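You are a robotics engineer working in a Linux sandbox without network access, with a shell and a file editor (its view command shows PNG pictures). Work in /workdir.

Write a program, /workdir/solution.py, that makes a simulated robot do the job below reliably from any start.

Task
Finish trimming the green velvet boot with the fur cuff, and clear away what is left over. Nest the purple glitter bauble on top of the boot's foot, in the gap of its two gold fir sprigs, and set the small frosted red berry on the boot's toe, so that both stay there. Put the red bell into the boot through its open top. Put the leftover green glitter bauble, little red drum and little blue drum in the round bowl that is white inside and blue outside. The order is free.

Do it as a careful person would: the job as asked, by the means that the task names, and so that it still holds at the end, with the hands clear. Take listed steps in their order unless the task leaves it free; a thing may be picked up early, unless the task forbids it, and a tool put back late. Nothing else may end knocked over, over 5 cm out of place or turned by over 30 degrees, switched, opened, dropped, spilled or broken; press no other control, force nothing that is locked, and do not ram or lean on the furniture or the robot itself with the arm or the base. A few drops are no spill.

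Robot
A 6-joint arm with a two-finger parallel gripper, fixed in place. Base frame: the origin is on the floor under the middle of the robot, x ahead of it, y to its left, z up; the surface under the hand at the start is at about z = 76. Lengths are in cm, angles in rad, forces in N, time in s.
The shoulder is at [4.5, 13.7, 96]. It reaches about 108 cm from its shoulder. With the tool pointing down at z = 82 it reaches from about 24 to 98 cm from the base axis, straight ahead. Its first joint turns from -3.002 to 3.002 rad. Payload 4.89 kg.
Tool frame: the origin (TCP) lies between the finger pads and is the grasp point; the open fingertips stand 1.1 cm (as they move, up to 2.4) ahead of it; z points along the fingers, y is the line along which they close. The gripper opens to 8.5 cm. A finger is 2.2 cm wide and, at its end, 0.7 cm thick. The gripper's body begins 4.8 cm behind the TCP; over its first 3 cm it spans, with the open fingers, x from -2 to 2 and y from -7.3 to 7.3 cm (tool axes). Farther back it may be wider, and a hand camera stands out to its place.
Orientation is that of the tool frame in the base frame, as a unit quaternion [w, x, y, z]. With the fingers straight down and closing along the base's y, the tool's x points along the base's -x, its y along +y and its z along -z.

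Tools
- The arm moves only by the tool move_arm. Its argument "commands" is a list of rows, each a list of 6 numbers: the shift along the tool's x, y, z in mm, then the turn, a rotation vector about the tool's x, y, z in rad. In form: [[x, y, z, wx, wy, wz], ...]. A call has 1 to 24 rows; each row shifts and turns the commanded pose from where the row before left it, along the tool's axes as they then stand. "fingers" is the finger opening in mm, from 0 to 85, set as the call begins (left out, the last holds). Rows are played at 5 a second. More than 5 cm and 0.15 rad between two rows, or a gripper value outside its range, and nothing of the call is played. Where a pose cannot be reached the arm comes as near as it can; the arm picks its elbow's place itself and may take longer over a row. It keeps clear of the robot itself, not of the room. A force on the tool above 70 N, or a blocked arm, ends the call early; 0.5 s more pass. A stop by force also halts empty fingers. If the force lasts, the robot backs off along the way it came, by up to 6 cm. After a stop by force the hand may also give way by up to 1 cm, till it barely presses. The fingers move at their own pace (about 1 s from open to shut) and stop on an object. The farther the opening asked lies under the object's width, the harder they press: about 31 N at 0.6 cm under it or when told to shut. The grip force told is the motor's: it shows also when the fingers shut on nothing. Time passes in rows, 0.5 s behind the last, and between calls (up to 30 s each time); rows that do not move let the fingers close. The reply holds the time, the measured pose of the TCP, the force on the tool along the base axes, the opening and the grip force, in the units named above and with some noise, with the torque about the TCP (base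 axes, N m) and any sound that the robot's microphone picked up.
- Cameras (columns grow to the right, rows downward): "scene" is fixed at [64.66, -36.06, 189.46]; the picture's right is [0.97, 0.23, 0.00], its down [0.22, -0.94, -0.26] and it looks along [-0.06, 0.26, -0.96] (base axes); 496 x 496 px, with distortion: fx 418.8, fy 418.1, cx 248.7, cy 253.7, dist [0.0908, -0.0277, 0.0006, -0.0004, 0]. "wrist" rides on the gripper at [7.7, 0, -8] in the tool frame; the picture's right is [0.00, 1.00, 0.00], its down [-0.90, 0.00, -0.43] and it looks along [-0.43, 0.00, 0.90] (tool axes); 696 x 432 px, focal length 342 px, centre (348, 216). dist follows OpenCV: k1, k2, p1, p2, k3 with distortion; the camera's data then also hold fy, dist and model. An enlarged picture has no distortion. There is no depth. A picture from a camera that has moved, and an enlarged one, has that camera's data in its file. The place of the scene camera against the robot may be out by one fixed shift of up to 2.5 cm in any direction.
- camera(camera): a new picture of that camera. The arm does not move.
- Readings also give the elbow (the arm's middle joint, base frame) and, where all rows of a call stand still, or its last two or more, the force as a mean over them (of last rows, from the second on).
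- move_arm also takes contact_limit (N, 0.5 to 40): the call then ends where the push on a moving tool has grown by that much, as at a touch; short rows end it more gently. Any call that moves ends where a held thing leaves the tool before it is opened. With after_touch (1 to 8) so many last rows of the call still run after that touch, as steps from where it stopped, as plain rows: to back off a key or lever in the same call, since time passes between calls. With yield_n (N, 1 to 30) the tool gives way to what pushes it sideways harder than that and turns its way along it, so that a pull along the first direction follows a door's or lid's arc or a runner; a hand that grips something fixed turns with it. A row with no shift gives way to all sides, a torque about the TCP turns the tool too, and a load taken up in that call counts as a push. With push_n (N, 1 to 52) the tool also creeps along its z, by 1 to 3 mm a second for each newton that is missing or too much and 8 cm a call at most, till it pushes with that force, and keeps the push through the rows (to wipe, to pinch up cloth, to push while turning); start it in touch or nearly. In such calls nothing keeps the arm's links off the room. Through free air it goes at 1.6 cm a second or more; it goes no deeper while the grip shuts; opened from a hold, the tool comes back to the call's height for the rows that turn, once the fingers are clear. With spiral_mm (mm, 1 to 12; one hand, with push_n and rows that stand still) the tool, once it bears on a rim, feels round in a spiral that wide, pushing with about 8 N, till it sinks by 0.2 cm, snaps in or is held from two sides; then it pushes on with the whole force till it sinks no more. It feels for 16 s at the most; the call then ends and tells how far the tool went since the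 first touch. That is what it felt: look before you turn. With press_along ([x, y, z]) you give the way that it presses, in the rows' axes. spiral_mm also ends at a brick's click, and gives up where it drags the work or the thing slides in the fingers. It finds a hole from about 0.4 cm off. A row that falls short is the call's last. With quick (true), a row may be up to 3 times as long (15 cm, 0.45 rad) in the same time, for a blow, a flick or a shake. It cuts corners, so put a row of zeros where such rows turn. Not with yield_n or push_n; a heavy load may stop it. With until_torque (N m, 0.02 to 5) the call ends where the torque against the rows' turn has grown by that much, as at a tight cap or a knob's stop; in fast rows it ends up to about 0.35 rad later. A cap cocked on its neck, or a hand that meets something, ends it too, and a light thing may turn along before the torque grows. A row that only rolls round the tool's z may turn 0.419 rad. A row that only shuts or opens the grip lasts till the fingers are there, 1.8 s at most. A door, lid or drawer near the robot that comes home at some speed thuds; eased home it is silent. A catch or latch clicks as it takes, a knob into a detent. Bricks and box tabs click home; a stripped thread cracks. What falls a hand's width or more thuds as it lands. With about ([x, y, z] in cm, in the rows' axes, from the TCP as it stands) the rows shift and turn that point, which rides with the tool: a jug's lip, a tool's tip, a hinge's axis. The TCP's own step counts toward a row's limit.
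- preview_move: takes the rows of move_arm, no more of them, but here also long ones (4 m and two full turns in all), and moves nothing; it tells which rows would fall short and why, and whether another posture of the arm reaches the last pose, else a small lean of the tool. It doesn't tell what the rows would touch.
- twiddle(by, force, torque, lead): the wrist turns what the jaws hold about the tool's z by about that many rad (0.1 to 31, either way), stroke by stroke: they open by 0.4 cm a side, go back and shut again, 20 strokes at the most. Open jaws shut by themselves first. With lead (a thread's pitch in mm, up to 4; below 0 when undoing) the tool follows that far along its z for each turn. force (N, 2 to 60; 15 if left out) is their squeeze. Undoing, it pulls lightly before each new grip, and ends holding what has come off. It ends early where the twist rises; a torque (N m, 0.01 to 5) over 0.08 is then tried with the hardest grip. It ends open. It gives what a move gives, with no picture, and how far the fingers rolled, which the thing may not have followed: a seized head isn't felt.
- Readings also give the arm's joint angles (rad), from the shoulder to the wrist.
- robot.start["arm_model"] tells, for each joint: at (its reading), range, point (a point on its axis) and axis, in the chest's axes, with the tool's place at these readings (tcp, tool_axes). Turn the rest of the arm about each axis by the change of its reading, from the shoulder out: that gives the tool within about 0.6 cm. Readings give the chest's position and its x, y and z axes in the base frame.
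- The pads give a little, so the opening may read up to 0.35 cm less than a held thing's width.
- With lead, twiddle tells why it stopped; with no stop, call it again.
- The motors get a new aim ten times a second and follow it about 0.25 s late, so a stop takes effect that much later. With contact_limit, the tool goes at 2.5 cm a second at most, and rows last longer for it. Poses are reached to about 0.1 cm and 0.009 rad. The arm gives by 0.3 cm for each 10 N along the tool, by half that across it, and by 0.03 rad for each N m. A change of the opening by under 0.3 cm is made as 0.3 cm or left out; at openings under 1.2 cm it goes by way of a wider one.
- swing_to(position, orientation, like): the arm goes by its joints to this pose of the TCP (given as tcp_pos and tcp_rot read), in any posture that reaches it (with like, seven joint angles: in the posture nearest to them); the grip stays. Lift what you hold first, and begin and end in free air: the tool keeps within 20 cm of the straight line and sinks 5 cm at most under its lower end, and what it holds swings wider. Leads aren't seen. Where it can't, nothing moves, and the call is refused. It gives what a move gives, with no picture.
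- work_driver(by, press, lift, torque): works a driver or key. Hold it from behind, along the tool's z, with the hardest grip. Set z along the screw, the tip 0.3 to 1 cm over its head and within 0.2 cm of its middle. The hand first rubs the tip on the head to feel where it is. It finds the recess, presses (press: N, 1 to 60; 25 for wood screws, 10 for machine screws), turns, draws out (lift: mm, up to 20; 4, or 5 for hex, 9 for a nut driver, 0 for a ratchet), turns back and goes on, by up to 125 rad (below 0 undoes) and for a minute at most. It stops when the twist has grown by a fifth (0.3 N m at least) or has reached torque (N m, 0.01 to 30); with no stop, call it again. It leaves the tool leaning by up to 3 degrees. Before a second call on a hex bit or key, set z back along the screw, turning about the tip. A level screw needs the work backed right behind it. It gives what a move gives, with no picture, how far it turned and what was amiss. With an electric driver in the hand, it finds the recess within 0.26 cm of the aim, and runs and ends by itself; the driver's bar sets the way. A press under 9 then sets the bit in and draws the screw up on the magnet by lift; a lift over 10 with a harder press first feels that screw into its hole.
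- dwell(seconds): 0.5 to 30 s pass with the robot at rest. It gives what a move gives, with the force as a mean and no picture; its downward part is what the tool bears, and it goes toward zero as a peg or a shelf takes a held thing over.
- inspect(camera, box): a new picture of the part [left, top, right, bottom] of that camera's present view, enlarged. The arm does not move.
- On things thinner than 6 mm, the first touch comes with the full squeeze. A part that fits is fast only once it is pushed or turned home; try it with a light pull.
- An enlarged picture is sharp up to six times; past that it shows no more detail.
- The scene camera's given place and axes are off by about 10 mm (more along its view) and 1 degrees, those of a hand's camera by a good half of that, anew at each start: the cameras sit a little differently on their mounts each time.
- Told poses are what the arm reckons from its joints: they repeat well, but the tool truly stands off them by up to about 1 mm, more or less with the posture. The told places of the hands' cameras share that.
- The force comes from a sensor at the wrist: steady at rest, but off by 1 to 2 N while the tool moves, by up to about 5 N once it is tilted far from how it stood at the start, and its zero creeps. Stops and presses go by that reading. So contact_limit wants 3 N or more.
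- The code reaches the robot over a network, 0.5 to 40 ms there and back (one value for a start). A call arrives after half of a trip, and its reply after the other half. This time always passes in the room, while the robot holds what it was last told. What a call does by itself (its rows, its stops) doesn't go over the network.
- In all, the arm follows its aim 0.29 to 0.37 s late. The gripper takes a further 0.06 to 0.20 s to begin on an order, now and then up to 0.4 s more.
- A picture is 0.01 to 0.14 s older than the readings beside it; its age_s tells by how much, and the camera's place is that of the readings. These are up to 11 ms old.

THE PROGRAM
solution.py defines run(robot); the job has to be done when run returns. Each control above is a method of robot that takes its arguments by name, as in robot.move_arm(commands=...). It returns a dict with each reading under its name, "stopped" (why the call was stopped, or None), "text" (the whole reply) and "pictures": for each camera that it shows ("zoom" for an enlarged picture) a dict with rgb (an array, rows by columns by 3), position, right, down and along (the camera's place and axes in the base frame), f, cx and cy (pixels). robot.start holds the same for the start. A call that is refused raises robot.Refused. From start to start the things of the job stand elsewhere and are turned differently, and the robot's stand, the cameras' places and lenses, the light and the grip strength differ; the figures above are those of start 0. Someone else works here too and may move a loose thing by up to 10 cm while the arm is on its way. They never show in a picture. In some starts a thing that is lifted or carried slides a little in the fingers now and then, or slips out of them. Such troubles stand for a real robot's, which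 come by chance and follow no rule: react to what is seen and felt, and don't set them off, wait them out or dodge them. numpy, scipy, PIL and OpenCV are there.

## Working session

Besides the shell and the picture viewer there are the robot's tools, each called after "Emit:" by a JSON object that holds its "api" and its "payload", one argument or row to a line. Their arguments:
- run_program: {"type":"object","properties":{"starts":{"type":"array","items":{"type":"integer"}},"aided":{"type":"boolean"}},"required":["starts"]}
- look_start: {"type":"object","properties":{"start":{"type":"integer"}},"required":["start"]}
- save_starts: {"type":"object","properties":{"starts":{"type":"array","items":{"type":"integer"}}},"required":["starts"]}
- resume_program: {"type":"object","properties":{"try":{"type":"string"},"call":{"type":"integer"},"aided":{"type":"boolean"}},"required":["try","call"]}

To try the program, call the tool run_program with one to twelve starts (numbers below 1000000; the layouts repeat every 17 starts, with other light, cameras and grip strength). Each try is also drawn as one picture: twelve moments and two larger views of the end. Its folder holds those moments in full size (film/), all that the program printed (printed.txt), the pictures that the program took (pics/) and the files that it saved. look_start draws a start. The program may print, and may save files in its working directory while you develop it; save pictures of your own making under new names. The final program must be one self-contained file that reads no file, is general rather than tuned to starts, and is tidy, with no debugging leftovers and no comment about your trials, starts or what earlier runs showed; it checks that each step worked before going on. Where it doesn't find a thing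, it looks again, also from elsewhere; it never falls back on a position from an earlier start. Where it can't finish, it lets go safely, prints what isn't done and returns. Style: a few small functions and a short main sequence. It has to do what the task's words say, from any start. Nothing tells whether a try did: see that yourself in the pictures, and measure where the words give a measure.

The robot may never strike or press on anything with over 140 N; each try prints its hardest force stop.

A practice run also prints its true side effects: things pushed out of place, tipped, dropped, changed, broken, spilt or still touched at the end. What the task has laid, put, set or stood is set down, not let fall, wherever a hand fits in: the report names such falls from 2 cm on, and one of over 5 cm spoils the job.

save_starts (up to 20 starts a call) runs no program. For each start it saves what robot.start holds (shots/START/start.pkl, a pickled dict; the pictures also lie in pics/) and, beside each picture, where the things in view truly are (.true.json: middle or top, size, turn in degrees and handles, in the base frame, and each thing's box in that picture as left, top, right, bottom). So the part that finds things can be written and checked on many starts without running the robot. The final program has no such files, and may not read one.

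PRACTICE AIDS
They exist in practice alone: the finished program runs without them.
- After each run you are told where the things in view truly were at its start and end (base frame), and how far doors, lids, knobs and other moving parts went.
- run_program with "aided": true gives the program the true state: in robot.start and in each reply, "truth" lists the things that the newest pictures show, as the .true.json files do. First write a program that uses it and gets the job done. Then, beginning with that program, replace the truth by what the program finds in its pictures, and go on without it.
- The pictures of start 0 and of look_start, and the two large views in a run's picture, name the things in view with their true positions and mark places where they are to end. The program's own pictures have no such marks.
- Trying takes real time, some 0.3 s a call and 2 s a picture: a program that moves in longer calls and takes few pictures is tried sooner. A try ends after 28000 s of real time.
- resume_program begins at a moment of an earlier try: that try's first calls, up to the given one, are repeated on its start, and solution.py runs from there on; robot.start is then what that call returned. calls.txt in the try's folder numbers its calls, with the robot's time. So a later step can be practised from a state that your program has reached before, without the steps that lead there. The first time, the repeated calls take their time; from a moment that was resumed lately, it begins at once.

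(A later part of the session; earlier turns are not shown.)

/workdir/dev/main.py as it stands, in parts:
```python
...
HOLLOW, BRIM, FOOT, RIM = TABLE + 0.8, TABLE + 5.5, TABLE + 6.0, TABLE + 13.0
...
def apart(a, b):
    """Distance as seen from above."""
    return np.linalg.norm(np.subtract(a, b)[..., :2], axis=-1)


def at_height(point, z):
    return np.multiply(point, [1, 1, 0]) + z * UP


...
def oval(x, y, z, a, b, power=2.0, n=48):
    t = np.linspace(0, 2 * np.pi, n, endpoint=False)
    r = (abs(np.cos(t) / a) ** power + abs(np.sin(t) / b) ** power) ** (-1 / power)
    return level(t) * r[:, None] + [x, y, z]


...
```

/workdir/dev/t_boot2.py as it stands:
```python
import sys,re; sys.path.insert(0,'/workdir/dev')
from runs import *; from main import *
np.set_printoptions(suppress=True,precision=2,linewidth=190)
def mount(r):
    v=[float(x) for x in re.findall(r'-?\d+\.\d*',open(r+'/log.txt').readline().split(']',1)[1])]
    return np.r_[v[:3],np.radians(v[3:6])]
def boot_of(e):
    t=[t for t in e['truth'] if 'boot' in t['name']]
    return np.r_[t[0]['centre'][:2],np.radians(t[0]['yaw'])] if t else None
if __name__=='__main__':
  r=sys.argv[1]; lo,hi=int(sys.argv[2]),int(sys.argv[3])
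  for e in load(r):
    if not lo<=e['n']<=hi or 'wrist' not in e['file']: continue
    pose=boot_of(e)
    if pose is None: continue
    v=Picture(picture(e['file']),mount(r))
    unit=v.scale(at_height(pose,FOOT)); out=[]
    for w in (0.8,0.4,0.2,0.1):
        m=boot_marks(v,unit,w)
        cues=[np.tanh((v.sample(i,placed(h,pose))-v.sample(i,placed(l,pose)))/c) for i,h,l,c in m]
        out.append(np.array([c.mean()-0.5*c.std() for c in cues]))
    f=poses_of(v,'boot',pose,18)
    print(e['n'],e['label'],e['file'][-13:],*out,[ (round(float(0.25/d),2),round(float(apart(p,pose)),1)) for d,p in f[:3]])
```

```bash
cd /workdir && sed -n 330,800p dev/main.py
```

```text
            body, ring = r < 0.9 * kind.radius, abs(r - kind.radius - 1.6) < 1
            doubt = abs(size) + abs(np.log((own[body].mean() + 0.1) / (kind.fill + 0.1)))
            doubt += 0.5 * abs(np.log(box[2] / box[3])) + (4 * own + 3 * vivid - 2 * gold)[ring].mean()
            found.append((doubt + (gold[body].mean() < 0.004 if laced else gold[body].mean() > 0.1), place))
    return found


def outline_at(view, mask, point):
    """The outline of the largest piece of a mask close to a point."""
    unit, pixel = view.scale(point), view.pixels(point).tolist()
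    outlines = cv2.findContours(morph(mask, cv2.MORPH_CLOSE, 0.1 * unit), cv2.RETR_EXTERNAL, cv2.CHAIN_APPROX_NONE)[0]
    outlines = [outline for outline in outlines if cv2.pointPolygonTest(outline, pixel, True) > -unit]
    if not outlines:
        raise Trouble("it is not where it was")
    return max(outlines, key=cv2.contourArea)


def sphere(view, outline):
    """The direction in which a ball shows, and its radius over its distance."""
    rays = view.rays(outline[:, 0])
    towards = rays.mean(0) / np.linalg.norm(rays.mean(0))
    middle, radius = cv2.minEnclosingCircle(np.float32(1000 * rays @ across(towards).T))
    return towards + np.divide(middle, 1000) @ across(towards), radius / 1000


def ball_pose(view, kind, place):
    """The middle of a bauble or berry, and the level direction in which its cap or stem sticks out."""
    direction, radius = sphere(view, outline_at(view, view.coloured(kind.colour), place))
    distance = (place[2] - view.origin[2]) / direction[2]
    if abs(radius * distance / kind.radius - 1) > 0.22:
        raise Trouble("what lies there has the wrong size")
    middle, ways = view.origin + distance * direction, level(np.arange(72) * np.pi / 36)
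    unit, light = view.scale(middle), view.logs.mean(0)
    detail = blur(abs(blur(light, 0.02 * unit) - blur(light, 0.06 * unit)), 0.1 * unit)
    shown = sum(view.sample(detail, middle + (kind.radius + out) * ways) for out in (0.4, 0.6, 0.8, 1.0))
    return middle, ways[shown.argmax()]


def turned_pose(view, kind, place):
    """The middle and axis of a bell or drum, by the silhouette that fits best."""
    def silhouette(middle, axis):
        circle = oval(0, 0, 0, 1, 1, n=20)[:, :2] @ across(axis)
        rings = [middle + along * axis + radius * circle for along, radius in profile]
        return view.drawn(*map(np.concatenate, zip(rings, rings[1:])))

    (profile, rests), fits = kind.shape, []
    mask = view.coloured(kind.colour) | view.coloured(GOLD) & (kind.shape is DRUM)
    mask &= view.drawn(place + oval(0, 0, 0, kind.radius + 0.8, kind.radius + 0.8)) > 0
    seen = cv2.fillPoly(view.drawn(), [outline_at(view, mask, place)], 1)
    for pitch, height in rests:
        for yaw in np.arange(0, 2 * np.pi, 0.06) if pitch < 1 else [0.0]:
            axis = np.cos(pitch) * level(yaw) + np.sin(pitch) * UP
            middle = view.on_level(centroid(seen), place[2] - kind.height + height)
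            middle += middle - view.on_level(centroid(silhouette(middle, axis)), middle[2])
            drawn = silhouette(middle, axis)
            fits.append(((drawn & seen).sum() / (drawn | seen).sum(), middle, axis))
    overlap, middle, axis = max(fits, key=lambda fit: fit[0])
    if overlap < 0.6:
        raise Trouble("what lies there has the wrong shape")
    return middle, axis


def measured(view, kind, place):
    return (turned_pose if kind.shape else ball_pose)(view, kind, place)


def clutter(view, place):
    """Points on other coloured things near a place; what is broad and blue may be as tall as the glue gun."""
    unit, points = view.scale(place), []
    tall = morph(view.coloured(BLUE), cv2.MORPH_OPEN, 0.5 * unit)
    low = morph(view.coloured(VIVID) & ~view.coloured((15, 50, 0)), cv2.MORPH_OPEN, 0.15 * unit)
    for mask, heights in ((tall, (2, 4, 6, 8)), (low, (2,))):
        pixels = 6 * np.argwhere(mask[::6, ::6])[:, ::-1]
        pixels = pixels[apart(view.on_level(pixels, place[2]), place) > 3]
        points += [view.on_level(pixels, TABLE + z) for z in heights]
    return np.concatenate(points)


# ---------------------------------------------------------------- the arm

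def pointing(yaw, lean=(0.0, 0.0, 0.0)):
    """Fingers down, the camera behind them as seen along yaw, then leant by a rotation vector."""
    return Rotation.from_rotvec(lean).as_matrix() @ spin(yaw) @ np.diag([-1.0, 1.0, -1.0])


def orientations(yaw, most=0.7):
    """Tool orientations to choose from: all round from yaw, upright and leaning, but not down on the camera."""
    leans = [angle * level(yaw + way) for angle in np.arange(0.08, most, 0.08) for way in np.arange(12) * np.pi / 6]
    R = np.concatenate([pointing(yaw + np.arange(36) * np.pi / 18, lean) for lean in [np.zeros(3)] + leans])
    return R[R[:, 2, 0] > -0.6]


def lean_of(R):
    return np.arccos(np.clip(-R[..., 2, 2], -1, 1))


def posture(p, R):
    """The first joint's angle, the distance from shoulder to wrist and the last joint's angle at a pose."""
    wrist = p - 24.2 * R[..., 2] - SHOULDER
    first = heading(wrist) - np.arcsin(np.minimum(1, 13.35 / apart(wrist, 0)))
    side = level(first + np.pi / 2)
    back = np.cross(side, R[..., 2])
    back /= np.linalg.norm(back, axis=-1, keepdims=True)
    stretch = np.linalg.norm(wrist + 10 * back - 13.35 * side, axis=-1)
    return first, stretch, np.arctan2(-(back * R[..., 1]).sum(-1), (back * R[..., 0]).sum(-1))


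def in_reach(p, R):
    _, stretch, last = posture(p, R)
    return (stretch > 17.5) & (stretch < 80.8) & (abs(last) < 2.85)


def above(p, R):
    """The place at travelling height from which the tool comes to p along its fingers."""
    return p + R[..., 2] * (np.maximum(0, TRAVEL - p[..., 2]) / R[..., 2, 2])[..., None]


def fingertip(opening):
    """How far the fingertips stand ahead of the TCP."""
    return min(2.4, np.sqrt(5.71 ** 2 - (opening / 2 - 0.5) ** 2) - 3.2)


def sag(R, opening):
    """How far the lowest corner of a leaning fingertip lies under the middle between the tips."""
    return 1.1 * abs(R[..., 2, 0]) + (opening / 2 + 0.7) * abs(R[..., 2, 1])


def hand_boxes(opening):
    """The hand as boxes (low corner, high corner) in the tool frame."""
    t, w = fingertip(opening), opening / 2
    finger = [[[-1.1, w, t - 2], [1.1, w + 0.8, t]], [[-1.2, w, t - 4], [1.2, w + 1.4, t - 2]],
              [[-1.8, 0, t - 5.2], [1.8, w + 2.1, t - 4]], [[-2, 0, t - 6.6], [2, w + 3.1, t - 5.2]],
              [[-2, 0, t - 8], [2, 5.3 + w / 2, t - 6.6]], [[-2, 0, -12], [2, 6.4 + w / 4, t - 8]]]
    body = [[[-3.8, -3.8, -30], [3.8, 3.8, -7.5]], [[-6.2, -2, -13], [0, 2, -8.3]], [[4, -2, -12], [10.2, 2, -6.5]]]
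    return np.concatenate([finger, np.sort(np.multiply(finger, [1, -1, 1]), axis=1), body])


def clearance(p, R, boxes, cloud):
    """The least distance between the boxes of a tool at p, R and a cloud of points."""
    local = (cloud - p) @ R
    out = np.maximum(boxes[:, None, 0] - local, local - boxes[:, None, 1])
    return (np.linalg.norm(np.maximum(out, 0), axis=-1) + np.minimum(out.max(-1), 0)).min(initial=9.0)


class Arm:
    """Moves the tool; a pose is the TCP's place p and the tool's axes R."""

    def __init__(self, robot):
        self.robot, self.state = robot, robot.start

    @property
    def pose(self):
        return (np.array(self.state["tcp_pos"], float),
                Rotation.from_quat(np.roll(self.state["tcp_rot"], -1)).as_matrix())

    @property
    def holding(self):
        return self.state["opening"] > 0.9 and self.state["gripper_force"] > 3

    def rows(self, poses, step, turn=0.14):
        (p0, R0), rows = self.pose, []
        for p1, R1 in poses:
            turning = Rotation.from_matrix(R0.T @ R1).as_rotvec()
            n = max(1, int(np.ceil(max(np.linalg.norm(p1 - p0) / step, np.linalg.norm(turning) / turn))))
            for i in range(n):
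                R = R0 @ Rotation.from_rotvec(turning * i / n).as_matrix()
                rows.append(np.r_[10 * (p1 - p0) @ R / n, turning / n].tolist())
            p0, R0 = p1, R1
        return rows

    def follow(self, poses, step=4.5, **options):
        """Moves through the poses, and tells whether it got to the last of them without a stop."""
        rows = self.rows(poses, step)
        for i in range(0, len(rows), 24):
            self.state = self.robot.move_arm(commands=rows[i:i + 24], **options)
            if self.state["stopped"]:
                return False
        return np.linalg.norm(self.pose[0] - poses[-1][0]) < 1.0

    def move(self, poses, step=4.5, **options):
        if not self.follow(poses, step, **options):
            raise Trouble(self.state["stopped"] or "the arm fell short")

    def grip(self, opening):
        self.state = self.robot.move_arm(commands=[[0.0] * 6] * 3, fingers=float(10 * min(opening, 8.5)))

    def route(self, p, R):
        """Poses on an arc round the robot, drawn in from the far edge of the table."""
        def polar(p, R):
            bearing, first = heading(p - SHOULDER), posture(p, R)[0]
            lean = Rotation.align_vectors([R[:, 2]], [-UP])[0]
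            yaw = first + wrap(heading(-lean.inv().apply(R[:, 0])) - first)
            return np.array([bearing, apart(p, SHOULDER), p[2], yaw, *lean.as_rotvec() @ spin(bearing)])

        a, b, poses = polar(*self.pose), polar(p, R), []
        n = int(max(abs(b - a) * [max(a[1], b[1]), 1, 1, 30, 30, 30, 30]) / 3.2) + 1
        for t in np.arange(1, n + 1) / n:
            bearing, radius, z, yaw, *lean = a + (b - a) * t
            radius -= min(max(radius - 86, 0), 60 * abs(b[0] - a[0]) * min(t, 1 - t))
            q, Q = at_height(SHOULDER + radius * level(bearing), z), pointing(yaw, spin(bearing) @ lean)
            stretch = posture(q, Q)[1]
            poses.append((q + (np.clip(stretch, 17, 81) - stretch) * level(bearing), Q))
        return poses

    def rise(self):
        p, R = self.pose
        if p[2] < TRAVEL - 0.5:
            self.move([(above(p, R), R)], step=3)

    def travel(self, p, R, **options):
        self.rise()
        self.move(self.route(above(p, R), R), **options)

    def choose(self, p, R, cost, gap=lambda i: 9.0, room=1.0):
        """Which of the poses is cheapest, counting a gap under room as a cost, and in reach, from above too."""
        first, _, last = posture(p, R)
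        cost = cost + 0.03 * abs(last - posture(*self.pose)[2]) + 3 * np.maximum(0, abs(first) - 1.9)
        cost, ranked = np.where(in_reach(p, R) & in_reach(above(p, R), R), cost, np.inf), []
        for i in np.argsort(cost)[:2500]:
            if np.isinf(cost[i]) or len(ranked) > 11 and cost[i] > ranked[11][0]:
                break
            insort(ranked, (cost[i] + 3 * max(0, 1 - gap(i) / room) ** 2, i))
        for _, i in ranked[:12]:
            rows = self.rows(self.route(above(p[i], R[i]), R[i])[::-4][::-1] + [(p[i], R[i])], 99, 9)
            if "fall short" not in self.robot.preview_move(commands=rows)["text"]:
                return i
        raise Trouble("it is out of reach")

    def aim(self, point, z=TRAVEL, slant=np.zeros(3), lengthwise=np.zeros(3)):
        """Points the hand camera down at a point, with the given direction lying across its picture."""
        R = orientations(heading(point - SHOULDER))
        ray, eye = R @ [-0.22, 0, 0.975], R @ CAMERA
        p = point - ray * ((point[2] - z - eye[:, 2]) / ray[:, 2])[:, None] - eye
        askew = np.arccos(np.clip(ray @ (slant - UP) / np.linalg.norm(slant - UP), -1, 1))
        outside = np.maximum(0, apart(p + eye, SHOULDER) - 92)
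        i = self.choose(p, R, askew + 0.8 * lean_of(R) + 0.05 * outside + 0.5 * abs(R[..., 0] @ lengthwise))
        self.travel(p[i], R[i])


# ---------------------------------------------------------------- what is where

class Bench:
    """The arm with its cameras, and where the things were last seen."""

    def __init__(self, robot):
        self.robot, self.arm = robot, Arm(robot)
        self.mount, self.places, self.bumps = np.zeros(6), {}, np.zeros((0, 3))
        self.taken_from, self.lifts = {}, 0
        self.middle = at_height(SHOULDER + 55 * level(heading(self.arm.pose[0] - SHOULDER)), TABLE)

    def overview(self):
        boxes = [[x, y, x + 192, y + 192] for x in (0, 152, 304) for y in (0, 152, 304)]
        return stitched([self.robot.inspect(camera="scene", box=box)["pictures"]["zoom"] for box in boxes], 1280)

    def shot(self):
        return self.robot.camera(camera="wrist")["pictures"]["wrist"]

    def view(self):
        return Picture(self.shot(), self.mount)

    def enlarged(self, view, point, size):
        """A closer picture of the part of a view round a point."""
        half = view.size / 2 * np.clip(size * view.scale(point) / view.size[1], 0.17, 1)
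        middle = np.clip(view.pixels(point), half, view.size - half)
        box = np.r_[middle - half, middle + half].astype(int).tolist()
        return Picture(self.robot.inspect(camera="wrist", box=box)["pictures"]["zoom"], self.mount)

    def survey(self):
        """Notes roughly where everything is, and calibrates the hand camera over the middle of it."""
        scene, shots = self.overview(), []
        likely = {name: self.sightings(scene, name, limit=2) for name in ["boot", "bowl", *KINDS]}
        self.places = {name: places[0] for name, places in likely.items() if places}
        bearing = heading(np.median([*self.places.values(), self.middle], 0) - SHOULDER)
        self.middle = at_height(SHOULDER + 55 * level(bearing), TABLE)
        for shift, turn, z, lean in (((0, 9, 0), -1.2, 100, 0), ((8, 0, 0), 0, 96, 0.25),
                                     ((0, -9, 0), 1.2, 101, 0), ((-6, 0, 0), 0, 101, -0.15)):
            R = pointing(bearing + turn, -lean * level(bearing + turn + np.pi / 2))
            ray, eye = R @ [-0.33, 0, 0.94], R @ CAMERA
            self.arm.travel(self.middle + spin(bearing) @ shift - ray * (TABLE - z - eye[2]) / ray[2] - eye, R)
            shots.append(self.shot())
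        self.mount = calibrated(shots)
        for name in ("bowl", "boot"):
            with suppress(Hopeless):
                self.find(name)

    def resting_place(self, view, pixel, height):
        """Where a thing that shows at a pixel lies: on the foot, in the bowl or on the table; not in the boot."""
        boot, bowl = self.places.get("boot"), self.places.get("bowl")
        if boot is not None:
            if apart(view.on_level(pixel, RIM), placed(MOUTH, boot)) < 3.8:
                return None
            if (abs(within(view.on_level(pixel, FOOT + height), boot) - (5.3, -0.3, FOOT)) < (4.8, 3.7, 3)).all():
                return view.on_level(pixel, FOOT + height)
        in_bowl = bowl is not None and apart(view.on_level(pixel, BRIM), bowl) < 6
        return view.on_level(pixel, height + (HOLLOW if in_bowl else TABLE))

    def sightings(self, view, name, near=None, limit=1.0):
        """The places at which a picture may show a thing, the likeliest first."""
        if name in KINDS:
            found = patches_of(view, KINDS[name], self.resting_place)
        else:
            found = poses_of(view, name, *((view.on_level(view.size / 2, TABLE), 80) if near is None else (near, 18)))
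        found = [(doubt + (0 if near is None else 0.01 * apart(place, near)), place) for doubt, place in found]
        return [place for doubt, place in sorted(found, key=lambda entry: entry[0]) if doubt < limit]

    def look(self, name, place):
        """The hand camera's picture of a thing that is thought to be at a place."""
        if name == "boot":
            self.arm.aim(placed((2.5, 0, FOOT + 1), place), TRAVEL + 4.5, -0.12 * level(place[2]), level(place[2]))
        else:
            self.arm.aim(at_height(place, TABLE + 3))
        return self.view()

    def guesses(self, name):
        """Places to look at for a thing: where it last was, what the scene camera shows, and round about."""
        last = [self.places[name]] if name in self.places else []
        yield from last
        for turn in (0.5, -0.5, 0):
            yield from self.sightings(self.overview(), name, limit=3)[:2]
            yield SHOULDER + spin(turn) @ (self.middle - SHOULDER)
        for place in [*last, self.places.get("boot", self.middle), self.places.get("bowl", self.middle)]:
            around = place + oval(0, 0, 0, 12, 12, n=4)
            yield from around[apart(around, SHOULDER) < 95]

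    def find(self, name):
        """Brings the hand camera over a thing; gives its place and the picture."""
        for guess in self.guesses(name):
            for _ in range(3):
                if not 15 < apart(guess, SHOULDER) < 108:
                    break
                view = self.look(name, guess)
                seen = self.sightings(view, name, guess, 2.5 if name in KINDS else 1)[:3]
                if name in KINDS:
                    seen = [place for place in seen if self.sightings(self.enlarged(view, place, 10), name, place)]
                if not seen:
                    break
                if apart(seen[0], guess) < 3 and (name != "boot" or abs(wrap(seen[0][2] - guess[2])) < 0.4):
                    self.places[name] = seen[0]
                    return seen[0], view
                guess = seen[0]
        raise Hopeless(f"the {name} is nowhere to be seen")

    def contents(self, bowl):
        """Notes and tells where the things that were moved show in the bowl, which the hand camera is over."""
        middle, found = at_height(bowl, HOLLOW + 1.5), {}
        view = self.enlarged(self.view(), middle, 14)
        inside = view.drawn(placed(oval(0, 0, BRIM, 5.5, 5.5), bowl))
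        for name in (name for name in self.taken_from if STEPS[name].goal == "bowl"):
            shown = morph(view.coloured(KINDS[name].colour), cv2.MORPH_OPEN, 2) & inside
            if shown.sum() > 0.15 * KINDS[name].area * view.scale(middle) ** 2:
                found[name] = view.on_level(centroid(shown), middle[2])
        self.places.update(found)
        return found

    def obstacles(self, name, near, floor, *more):
        """Points on the other things round a place."""
        others = [surface(other, place) for other, place in self.places.items() if other != name]
        cloud = np.concatenate([*others, self.bumps, *more])
        return cloud[(apart(cloud, near) < 18) & (cloud[:, 2] > floor + 0.1)]


# ---------------------------------------------------------------- picking and placing

def grasp(bench, name, middle, axis, view):
    """The pose and opening with which to take a thing: square to its axis, clear of the floor and its neighbours."""
    kind = KINDS[name]
    R, slack = paired(orientations(heading(axis), 1.1), [1.8, 1.0])
    opening, along = kind.width + slack, axis @ R
    off = np.arcsin(np.clip(abs(along[:, 1]), 0, 1))
    if kind.shape is DRUM:
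        cost = np.minimum(3 * (np.pi / 2 - off), 0.4 + 3 * off)
    else:
        cost = (16 if kind.shape else 1.5) * off ** 2 + 0.6 * (name == "purple bauble") * (along[:, 0] > 0)
    depth = np.minimum(kind.depth, (kind.height - 0.25 - sag(R, opening)) / -R[:, 2, 2])
    cost = cost + lean_of(R) - 0.5 * slack + np.where(depth < 0.15, np.inf, 4 * (1 - depth / kind.depth) ** 2)
    p = middle - R[..., 2] * (fingertip(kind.width) - depth)[:, None]
    cloud = bench.obstacles(name, middle, middle[2] - kind.height, clutter(view, middle))
    i = bench.arm.choose(p, R, cost, lambda i: clearance(p[i], R[i], hand_boxes(opening[i]), cloud), 1.2)
    return p[i], R[i], opening[i]


def pick(bench, name):
    """Takes a thing up; gives its middle and axis in the tool frame."""
    arm, kind = bench.arm, KINDS[name]
    place, view = bench.find(name)
    middle, axis = measured(bench.enlarged(view, place, 7), kind, place)
    p, R, opening = grasp(bench, name, at_height(middle, place[2]), axis, view)
    if "boot" in bench.places and clearance(p, R, hand_boxes(opening), surface("boot", bench.places["boot"])) < 0:
        raise Hopeless("the fingers do not fit in between it and the boot")
    arm.travel(p, R, fingers=10 * opening)
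    arm.move([(p - 4 * R[:, 2], R)], step=3, contact_limit=10)
    if apart(measured(bench.view(), kind, place)[0], middle) > 0.5:
        raise Trouble("it has moved")
    if not arm.follow([(p, R)], contact_limit=5):
        tips = [(0, side * (opening / 2 + 0.35), fingertip(opening)) for side in (-1, 1)]
        bench.bumps = np.r_[bench.bumps, arm.pose[0] + tips @ R.T]
        raise Trouble("the fingers met something")
    arm.grip(0)
    if not arm.holding or not 0.6 * kind.width < arm.state["opening"] < kind.width + 0.7:
        arm.grip(opening)
        raise Trouble("the grip missed")
    bench.taken_from[name], bench.lifts = (p, R), bench.lifts + 1
    del bench.places[name]
    arm.rise()
    return (middle - p) @ R, axis @ R


def bauble_in_hand(bench, kind, held):
    """Where the held bauble now sits in the tool frame, as it may have slid."""
    (p, R), view = bench.arm.pose, bench.view()
    direction, radius = sphere(view, outline_at(view, view.coloured(kind.colour), p + R @ held))
    seen = (view.origin + direction * 1.46 / radius - p) @ R * [1, 0, 1]
    return seen if np.linalg.norm(seen - held) < 1.3 else held


def pose_in_boot(bench, name, boot, held, axis):
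    """The bell as deep in the boot's shaft as the hand fits."""
    R, deep = paired(orientations(boot[2]), [1.3, 2, 2.7, 3.4, 4.1])
    body, mouth = held + 0.8 * axis, placed(MOUTH, boot)
    p = mouth + R[..., 2] * deep[:, None] - R @ body
    cost = 2 * lean_of(R) - 0.25 * deep + 0.3 * abs(R[..., 0] @ level(boot[2]))
    boxes = np.r_[hand_boxes(bench.arm.state["opening"] + 0.8), [[body - (2, 1.9, 3), body + (2, 1.9, 1.5)]]]
    cloud = bench.obstacles(name, mouth, FOOT)
    i = bench.arm.choose(p, R, cost, lambda i: clearance(p[i], R[i], boxes, cloud))
    return p[i] - R[i, :, 2], R[i]


def pose_on_foot(bench, name, boot, held, axis):
    """Bauble or berry resting on the foot, the fingers clear of sprigs and cuff, the bauble's cap to the shaft."""
    kind, toeward = KINDS[name], level(boot[2])
    spots = np.add(TOE, [(0.6, 0, 0)]) if name == "berry" else np.add(GAP, [(0.4, 0.2, 0), (0.6, 0.4, 0)])
    R, spot = paired(orientations(boot[2]), range(len(spots)))
    p = placed(spots, boot)[spot] + kind.height * UP - R @ held
    lift = np.maximum(0, FOOT + 0.1 + sag(R, kind.width + 0.4) - (p + 2.4 * R[..., 2])[:, 2])
    p += lift[:, None] * UP
    cost = 0.7 * lean_of(R) + 3 * lift + 0.1 * (spot - R[..., 0] @ toeward) + 0.5 * abs(R @ axis @ UP)
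    cost += 0.2 * (-1 if name == "berry" else 1) * (R @ axis @ toeward)
    boxes, cloud = hand_boxes(kind.width + 0.4), bench.obstacles(name, placed(GAP, boot), FOOT)
    i = bench.arm.choose(p, R, cost, lambda i: clearance(p[i], R[i], boxes, cloud))
    return p[i], R[i]


def pose_in_bowl(bench, name, bowl, held, axis):
    """On the bowl's floor beside what lies there already, the fingers free to open."""
    others = np.reshape(list(bench.contents(bowl).values()), (-1, 3))
    spots = np.r_[oval(0, 0, HOLLOW, 2, 2, n=18), oval(0, 0, HOLLOW + 0.3, 2.8, 2.8, n=18)] + at_height(bowl, 0)
    crowding = (np.maximum(0, 3.6 - apart(spots[:, None], others)) ** 2).sum(1) + 0.2 * apart(spots, bowl)
    R, spot = paired(orientations(heading(bowl - SHOULDER), 0.3), np.argsort(crowding)[:18])
    p = spots[spot] + KINDS[name].height * UP - R @ held
    boxes = hand_boxes(bench.arm.state["opening"] + 0.7)
    cloud = bench.obstacles(name, bowl, HOLLOW)
    i = bench.arm.choose(p, R, 2 * crowding[spot] + 3 * lean_of(R), lambda i: clearance(p[i], R[i], boxes, cloud), 0.8)
    return p[i], R[i]


def set_down(arm, p, R, slack, heights=(-np.inf, np.inf)):
    """Lowers what is held till it touches, lets go if that is within the heights over p, and draws back."""
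    arm.move([(p - 3.5 * R[:, 2], R)], step=3)
    if arm.follow([(p - 0.8 * R[:, 2], R)], contact_limit=4):
        arm.follow([(p + R[:, 2], R)], step=0.15, contact_limit=3)
    if not heights[0] < (p - arm.pose[0]) @ R[:, 2] < heights[1]:
        raise Trouble("it does not touch down where it should")
    arm.grip(arm.state["opening"] + slack)
    arm.move([(arm.pose[0] - 3 * R[:, 2], R)], step=0.7)
    arm.rise()


def put(bench, name, held, axis):
    """Carries the held thing to the boot or bowl, as it now stands, and sets it down there."""
    step, place = STEPS[name], np.full(3, np.inf)
    for _ in range(4):
```

```bash
cd /workdir && sed -n 795,900p dev/main.py; diff dev/main_v1.py dev/main.py; cat dev/spy.py; cat dev/show.sh; cat dev/t_nudge.py
```

```text
def put(bench, name, held, axis):
    """Carries the held thing to the boot or bowl, as it now stands, and sets it down there."""
    step, place = STEPS[name], np.full(3, np.inf)
    for _ in range(4):
        before, place = place, bench.find(step.goal)[0]
        if name == "purple bauble":
            held = bauble_in_hand(bench, KINDS[name], held)
        p, R = step.pose(bench, name, place, held, axis)
        bench.arm.travel(p, R)
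        if stands_at(bench.view(), step.goal, place) or apart(place, before) < 0.5:
            set_down(bench.arm, p, R, step.slack, step.heights)
            bench.places[name] = p + R @ held
            return
    raise Trouble(f"the {step.goal} does not stay where it is")


def recover(bench, name):
    """Frees the hand after a mishap: what it still holds goes back to where it was taken from."""
    arm = bench.arm
    for _ in range(3):
        with suppress(Trouble, bench.robot.Refused):
            if arm.holding:
                arm.travel(*bench.taken_from[name])
                set_down(arm, *bench.taken_from[name], 1.0)
            bench.places.setdefault(name, at_height(arm.pose[0], TABLE + 1.5))
            return arm.rise()
    raise Hopeless("the hand does not come free")


# ---------------------------------------------------------------- checking

def shows_in_shaft(bench, boot, slant):
    mouth = placed(MOUTH, boot)
    bench.arm.aim(at_height(mouth, FOOT + 3), TRAVEL + 4.5, slant * level(boot[2]))
    view = bench.enlarged(bench.view(), mouth, 12)
    red, green, _ = np.moveaxis(blur(view.rgb, 3), -1, 0)
    shown = (red > 2 * green + 4) & view.drawn(placed(inset(OPENING, RIM, 0.5), boot))
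    return shown.sum() > 0.8 * view.scale(at_height(mouth, TABLE)) ** 2


def is_in_boot(bench, name):
    """It is in if it shows down the shaft, or was let go in the mouth and shows nowhere outside; there it stays."""
    if name in bench.places:
        boot, view = bench.find("boot")
        hidden = apart(bench.places[name], placed(MOUTH, boot)) < 1.5 and not bench.sightings(view, name, limit=0.8)
        if any(shows_in_shaft(bench, boot, slant) for slant in (0, 0.25)) or hidden:
            del bench.places[name]
    return name not in bench.places


def is_on_foot(bench, name):
    boot, view = bench.find("boot")
    spot, leeway = (TOE, (2.2, 2.3, 2)) if name == "berry" else (GAP, (1.4, 1.3, 2))
    for place in bench.sightings(bench.enlarged(view, placed(spot, boot), 14), name, placed(spot, boot), 1.6):
        if place[2] > FOOT and (abs(within(place, boot) - spot) < leeway).all():
            bench.places[name] = place
            return True
    return False


def is_in_bowl(bench, name):
    return name in bench.contents(bench.find("bowl")[0])


# For each thing: where it goes, the pose for that, how far the fingers open there, between what heights
# over that pose it may be let go, and its check.
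Step = namedtuple("Step", "goal pose slack heights check")
INTO_BOWL = Step("bowl", pose_in_bowl, 0.7, (-0.85, 3.2), is_in_bowl)
ONTO_FOOT = Step("boot", pose_on_foot, 0.45, (-0.85, 0.9), is_on_foot)
STEPS = {"bell": Step("boot", pose_in_boot, 0.8, (-2.0, 0.5), is_in_boot),
         "red drum": INTO_BOWL, "blue drum": INTO_BOWL, "green bauble": INTO_BOWL,
         "berry": ONTO_FOOT, "purple bauble": ONTO_FOOT}


def settle(bench, name):
    """Moves a thing to where it belongs till it is seen there, and tells whether it is."""
    for _ in range(5):
        try:
            if name in bench.taken_from and STEPS[name].check(bench, name):
                return True
            put(bench, name, *pick(bench, name))
        except (Trouble, bench.robot.Refused) as trouble:
            print(f"{name}: {trouble}")
            recover(bench, name)
            if isinstance(trouble, Hopeless):
                break
    return False


def run(robot):
    bench, done = Bench(robot), dict.fromkeys(STEPS, False)
    try:
        bench.survey()
        for _ in range(4):
            lifts = bench.lifts
            for name in STEPS:
                done[name] = settle(bench, name)
            if bench.lifts == lifts:
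                break
    except (Trouble, robot.Refused) as trouble:
        print(f"Stopped: {trouble}")
    left = [name for name in STEPS if not done[name]]
    print(f"Not done: {', '.join(left)}." if left else "Done: the boot is trimmed and the leftovers are in the bowl.")
551c551
<             insort(ranked, (cost[i] + 2 * max(0, 1 - gap(i) / room) ** 2, i))
---
>             insort(ranked, (cost[i] + 3 * max(0, 1 - gap(i) / room) ** 2, i))
671a672,683
>     def contents(self, bowl):
>         """Notes and tells where the things that were moved show in the bowl, which the hand camera is over."""
>         middle, found = at_height(bowl, HOLLOW + 1.5), {}
>         view = self.enlarged(self.view(), middle, 14)
>         inside = view.drawn(placed(oval(0, 0, BRIM, 5.5, 5.5), bowl))
>         for name in (name for name in self.taken_from if STEPS[name].goal == "bowl"):
>             shown = morph(view.coloured(KINDS[name].colour), cv2.MORPH_OPEN, 2) & inside
>             if shown.sum() > 0.15 * KINDS[name].area * view.scale(middle) ** 2:
>                 found[name] = view.on_level(centroid(shown), middle[2])
>         self.places.update(found)
>         return found
> 
735c747
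<     R, deep = paired(orientations(boot[2]), [2, 2.7, 3.4, 4.1])
---
>     R, deep = paired(orientations(boot[2]), [1.3, 2, 2.7, 3.4, 4.1])
741c753
<     i = bench.arm.choose(p, R, cost, lambda i: clearance(p[i], R[i], boxes, cloud), 0.9)
---
>     i = bench.arm.choose(p, R, cost, lambda i: clearance(p[i], R[i], boxes, cloud))
748c760
<     spots = np.add(TOE, [(0.6, 0, 0)]) if name == "berry" else np.add(GAP, [(0.2, 0, 0), (0.4, 0.2, 0)])
---
>     spots = np.add(TOE, [(0.6, 0, 0)]) if name == "berry" else np.add(GAP, [(0.4, 0.2, 0), (0.6, 0.4, 0)])
756c768
<     i = bench.arm.choose(p, R, cost, lambda i: clearance(p[i], R[i], boxes, cloud), 0.8)
---
>     i = bench.arm.choose(p, R, cost, lambda i: clearance(p[i], R[i], boxes, cloud))
761,767c773,781
<     """The drums side by side on the bowl's floor and the bauble next to them, the fingers free to open."""
<     spot, closing = {"red drum": ((-1.5, 0, 1.3), 0), "blue drum": ((1.5, 0, 1.3), 0),
<                      "green bauble": ((0, 2.7, 1.8), np.pi / 2)}[name]
<     bearing = heading(bowl - SHOULDER)
<     R = orientations(bearing)
<     p = at_height(bowl, HOLLOW) + spin(bearing) @ spot - R @ held
<     i = bench.arm.choose(p, R, lean_of(R) + 2 * abs(R[..., 1] @ level(bearing + closing)))
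---
>     """On the bowl's floor beside what lies there already, the fingers free to open."""
>     others = np.reshape(list(bench.contents(bowl).values()), (-1, 3))
>     spots = np.r_[oval(0, 0, HOLLOW, 2, 2, n=18), oval(0, 0, HOLLOW + 0.3, 2.8, 2.8, n=18)] + at_height(bowl, 0)
>     crowding = (np.maximum(0, 3.6 - apart(spots[:, None], others)) ** 2).sum(1) + 0.2 * apart(spots, bowl)
>     R, spot = paired(orientations(heading(bowl - SHOULDER), 0.3), np.argsort(crowding)[:18])
>     p = spots[spot] + KINDS[name].height * UP - R @ held
>     boxes = hand_boxes(bench.arm.state["opening"] + 0.7)
>     cloud = bench.obstacles(name, bowl, HOLLOW)
>     i = bench.arm.choose(p, R, 2 * crowding[spot] + 3 * lean_of(R), lambda i: clearance(p[i], R[i], boxes, cloud), 0.8)
835c849
<     spot, leeway = (TOE, (2.2, 2.3, 2)) if name == "berry" else (GAP, (1.2, 1.2, 2))
---
>     spot, leeway = (TOE, (2.2, 2.3, 2)) if name == "berry" else (GAP, (1.4, 1.3, 2))
844,851c858
<     bowl, view = bench.find("bowl")
<     middle, kind = at_height(bowl, HOLLOW + 1.5), KINDS[name]
<     view = bench.enlarged(view, middle, 14)
<     shown = morph(view.coloured(kind.colour), cv2.MORPH_OPEN, 2) & view.drawn(placed(oval(0, 0, BRIM, 5.5, 5.5), bowl))
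<     if shown.sum() < 0.15 * kind.area * view.scale(middle) ** 2:
<         return False
<     bench.places[name] = view.on_level(centroid(shown), middle[2])
<     return True
---
>     return name in bench.contents(bench.find("bowl")[0])

# ======== dev only
import sys, json, builtins, traceback
OUT=open('log.txt','w')
np.set_printoptions(suppress=True,precision=2,linewidth=200)
def LOG(*a,**k): builtins.print(*a,**k,file=OUT,flush=True)
def print(*a): LOG('PRINT',*a); builtins.print(*a)
NAMES={'bell':'bell ornament','berry':'frosted craft berry','boot':'velvet boot ornament','bowl':'cereal bowl','purple bauble':'glitter bauble','green bauble':'glitter bauble','red drum':'drum ornament','blue drum':'drum ornament'}
class Spy:
    def __init__(s,robot):
        s.robot=robot; s.start=robot.start; s.Refused=robot.Refused; s.log=[]; s.label=''; s.n=0; s.things=[]; s.target=None; s.sprigs=[]; s.note(robot.start)
    def note(s,r):
        if r.get('truth'): s.things=[t for t in r['truth'] if t['name'] in NAMES.values() and 'centre' in t]
        if r.get('truth') and s.things:
            B=[t for t in s.things if 'boot' in t['name']]
            if B: s.last=(B[0],[t for t in r['truth'] if 'centre' in t and apart(t['centre'],B[0]['centre'])<16 and t is not B[0]])
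        if r.get('pictures'): s.log.append(dict(label=s.label,n=s.n,truth=s.things))
        if r.get('stopped') and not (s.target and 'as much' in r['stopped']): LOG('  STOP',s.n,r['stopped'].replace('the force on the tool changed by as much as was asked','touch').split(';')[0][:110],r.get('tcp_pos'),r.get('ft_force'),r.get('opening'))
        for l in r['text'].split('\n'):
            if 'reach' in l and 'every' not in l or 'sound' in l or 'heard' in l: LOG('  TEXT',s.n,l[:160])
    def __getattr__(s,k):
        def f(**kw):
            s.n+=1; r=getattr(s.robot,k)(**kw); s.note(r); return r
        return f
    def near(s,name,p):
        L=[t for t in s.things if t['name']==NAMES[name]]
        return min(L,key=lambda t:apart(t['centre'],p)) if L else None
SPY=None
_find=Bench.find
def find(self,name):
    SPY.label='find '+name; n=SPY.n; p,v=_find(self,name); t=SPY.near(name,p); SPY.label='after '+name
    if t:
        e=apart(t['centre'],p); dy=np.degrees(wrap(p[2]-np.radians(t['yaw']))) if name=='boot' else 0
        if SPY.n-n>7 or e>(0.25 if name in('boot','bowl') else 1) or abs(dy)>1.5: LOG('  find',name,p,'err',round(e,2),round(dy,1),'calls',n,SPY.n)
    return p,v
Bench.find=find
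_survey=Bench.survey
def survey(self): SPY.label='survey'; _survey(self); LOG('survey',[k for k in NAMES if k not in self.places],self.mount[:3],np.degrees(self.mount[3:]))
Bench.survey=survey
_pick=pick
def pick(bench,name):
    LOG('==',name,SPY.n,bench.arm.state['time']); h=_pick(bench,name); p,R=bench.arm.pose; t=SPY.near(name,p)
    LOG('  held',h[0],'w',bench.arm.w0,bench.arm.state['opening'],bench.arm.state['gripper_force'],'lean',round(float(lean_of(R)),2),'gap',GAPS[-1]); return h
GAPS=[]
_choose=Arm.choose
def choose(self,p,R,cost,gap=None,room=1.0):
    if gap is None: return _choose(self,p,R,cost)
    i=_choose(self,p,R,cost,gap,room); GAPS.append(round(float(gap(i)),2)); return i
Arm.choose=choose
_grip=Arm.grip
def grip(self,o):
    if o and SPY.target: LOG('height',round((SPY.target[0]-self.pose[0])@SPY.target[1][:,2],2)); SPY.target=None
    _grip(self,o); self.w0=self.state['opening']
Arm.grip=grip
_sd=set_down
def set_down(arm,p,R,*a):
    SPY.label='set'; SPY.target=p,R; LOG('  set',SPY.n,'lean',round(float(lean_of(R)),2),'gap',GAPS[-1],'z',p[2].round(1),end=' '); _sd(arm,p,R,*a); SPY.target=None
_bih=bauble_in_hand
def bauble_in_hand(b,k,h):
    r=_bih(b,k,h); p,R=b.arm.pose; t=SPY.near('purple bauble',p)
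    LOG('  in hand',r,t and (t['centre']-0.32*level(np.radians(t['yaw']))-p)@R); return r
def _wrapcheck(f):
    def g(bench,name):
        r=f(bench,name); x=''
        if name in('berry','purple bauble') and r: x=within(bench.places[name],bench.places['boot'])[:2]
        if not r or len(x): LOG('  done',name,r,x,SPY.n)
        return r
    return g
for k in STEPS: STEPS[k]=STEPS[k]._replace(check=_wrapcheck(STEPS[k].check))
_shaft=shows_in_shaft
def shows_in_shaft(b,boot,slant):
    r=_shaft(b,boot,slant)
    if not r: LOG('  not in shaft',slant)
    return r
_stands=stands_at
def stands_at(v,n,p):
    r=_stands(v,n,p)
    if not r: LOG('  recheck',n,SPY.n)
    return r
_run=run
def run(robot):
    global SPY
    SPY=Spy(robot)
    try: _run(SPY)
    except Exception: LOG(traceback.format_exc()); raise
    finally:
        if hasattr(SPY,'last'):
            B,T=SPY.last; pose=np.r_[B['centre'][:2],np.radians(B['yaw'])]
            LOG('END',[(t['name'][:12],within(np.array(t['centre']),pose).round(1).tolist()) for t in T if t['name'][:4] in('gold','glit','fros','bell')])
        json.dump(SPY.log,open('log.json','w'))
for d in $(ls -d runs/$1_* | sort -V); do echo "#### $d"; sed -e 's/  held \[[^]]*\]/ /' -e 's/  in hand/ inhand/' $d/log.txt | awk '/^==/{printf "\n%s",$0;next} /^END|^survey/{printf "\n%s",$0;next} {printf "|%s",$0}' | tr -s ' ' | cut -c1-${2:-330}; echo; done
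import sys,glob; sys.path.insert(0,'/workdir/dev')
from t_boot2 import *
for r in sorted(sum([glob.glob(a) for a in sys.argv[1:]],[]),key=lambda r:int(r.split('start')[-1])):
    log=open(r+'/log.txt').read(); steps=[(int(n),k) for k,n in re.findall(r'== (\D+) (\d+)',log)]
    sets=[int(x) for x in re.findall(r'set (\d+)',log)]
    last=None; out=[]
    for e in json.load(open(r+'/log.json')):
        b=boot_of(e)
        if b is None: continue
        if last is not None and (apart(b,last)>0.12 or abs(wrap(b[2]-last[2]))>0.02):
            k=[k for (n,k),s in zip(steps,sets) if s<e['n']]
            out.append((k[-1] if k else '-',e['n'],within(at_height(b,0),last)[:2],round(np.degrees(wrap(b[2]-last[2])))))
        last=b
    print(r[5:],*out, re.findall(r'== purple.*\n(?:.*\n)*?  held (\[.*?\])',log)[:1])
```

```bash
cd /workdir && python3 - <<'E'
s=open('dev/main.py').read()
s=s.replace("""    spots = np.r_[oval(0, 0, HOLLOW, 2, 2, n=18), oval(0, 0, HOLLOW + 0.3, 2.8, 2.8, n=18)] + at_height(bowl, 0)
    crowding = (np.maximum(0, 3.6 - apart(spots[:, None], others)) ** 2).sum(1) + 0.2 * apart(spots, bowl)
""","""    spots = np.r_[oval(0, 0, HOLLOW, 1.6, 1.6, n=18), oval(0, 0, HOLLOW + 0.3, 2.8, 2.8, n=18)] + at_height(bowl, 0)
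    crowding = (np.maximum(0, 3.3 - apart(spots[:, None], others)) ** 2).sum(1) + 0.2 * apart(spots, bowl)
""")
open('dev/main.py','w').write(s)
E
cat dev/main.py dev/spy.py > solution.py && python3 -c "import ast;ast.parse(open('solution.py').read())" && echo ok
```

```text
ok
```

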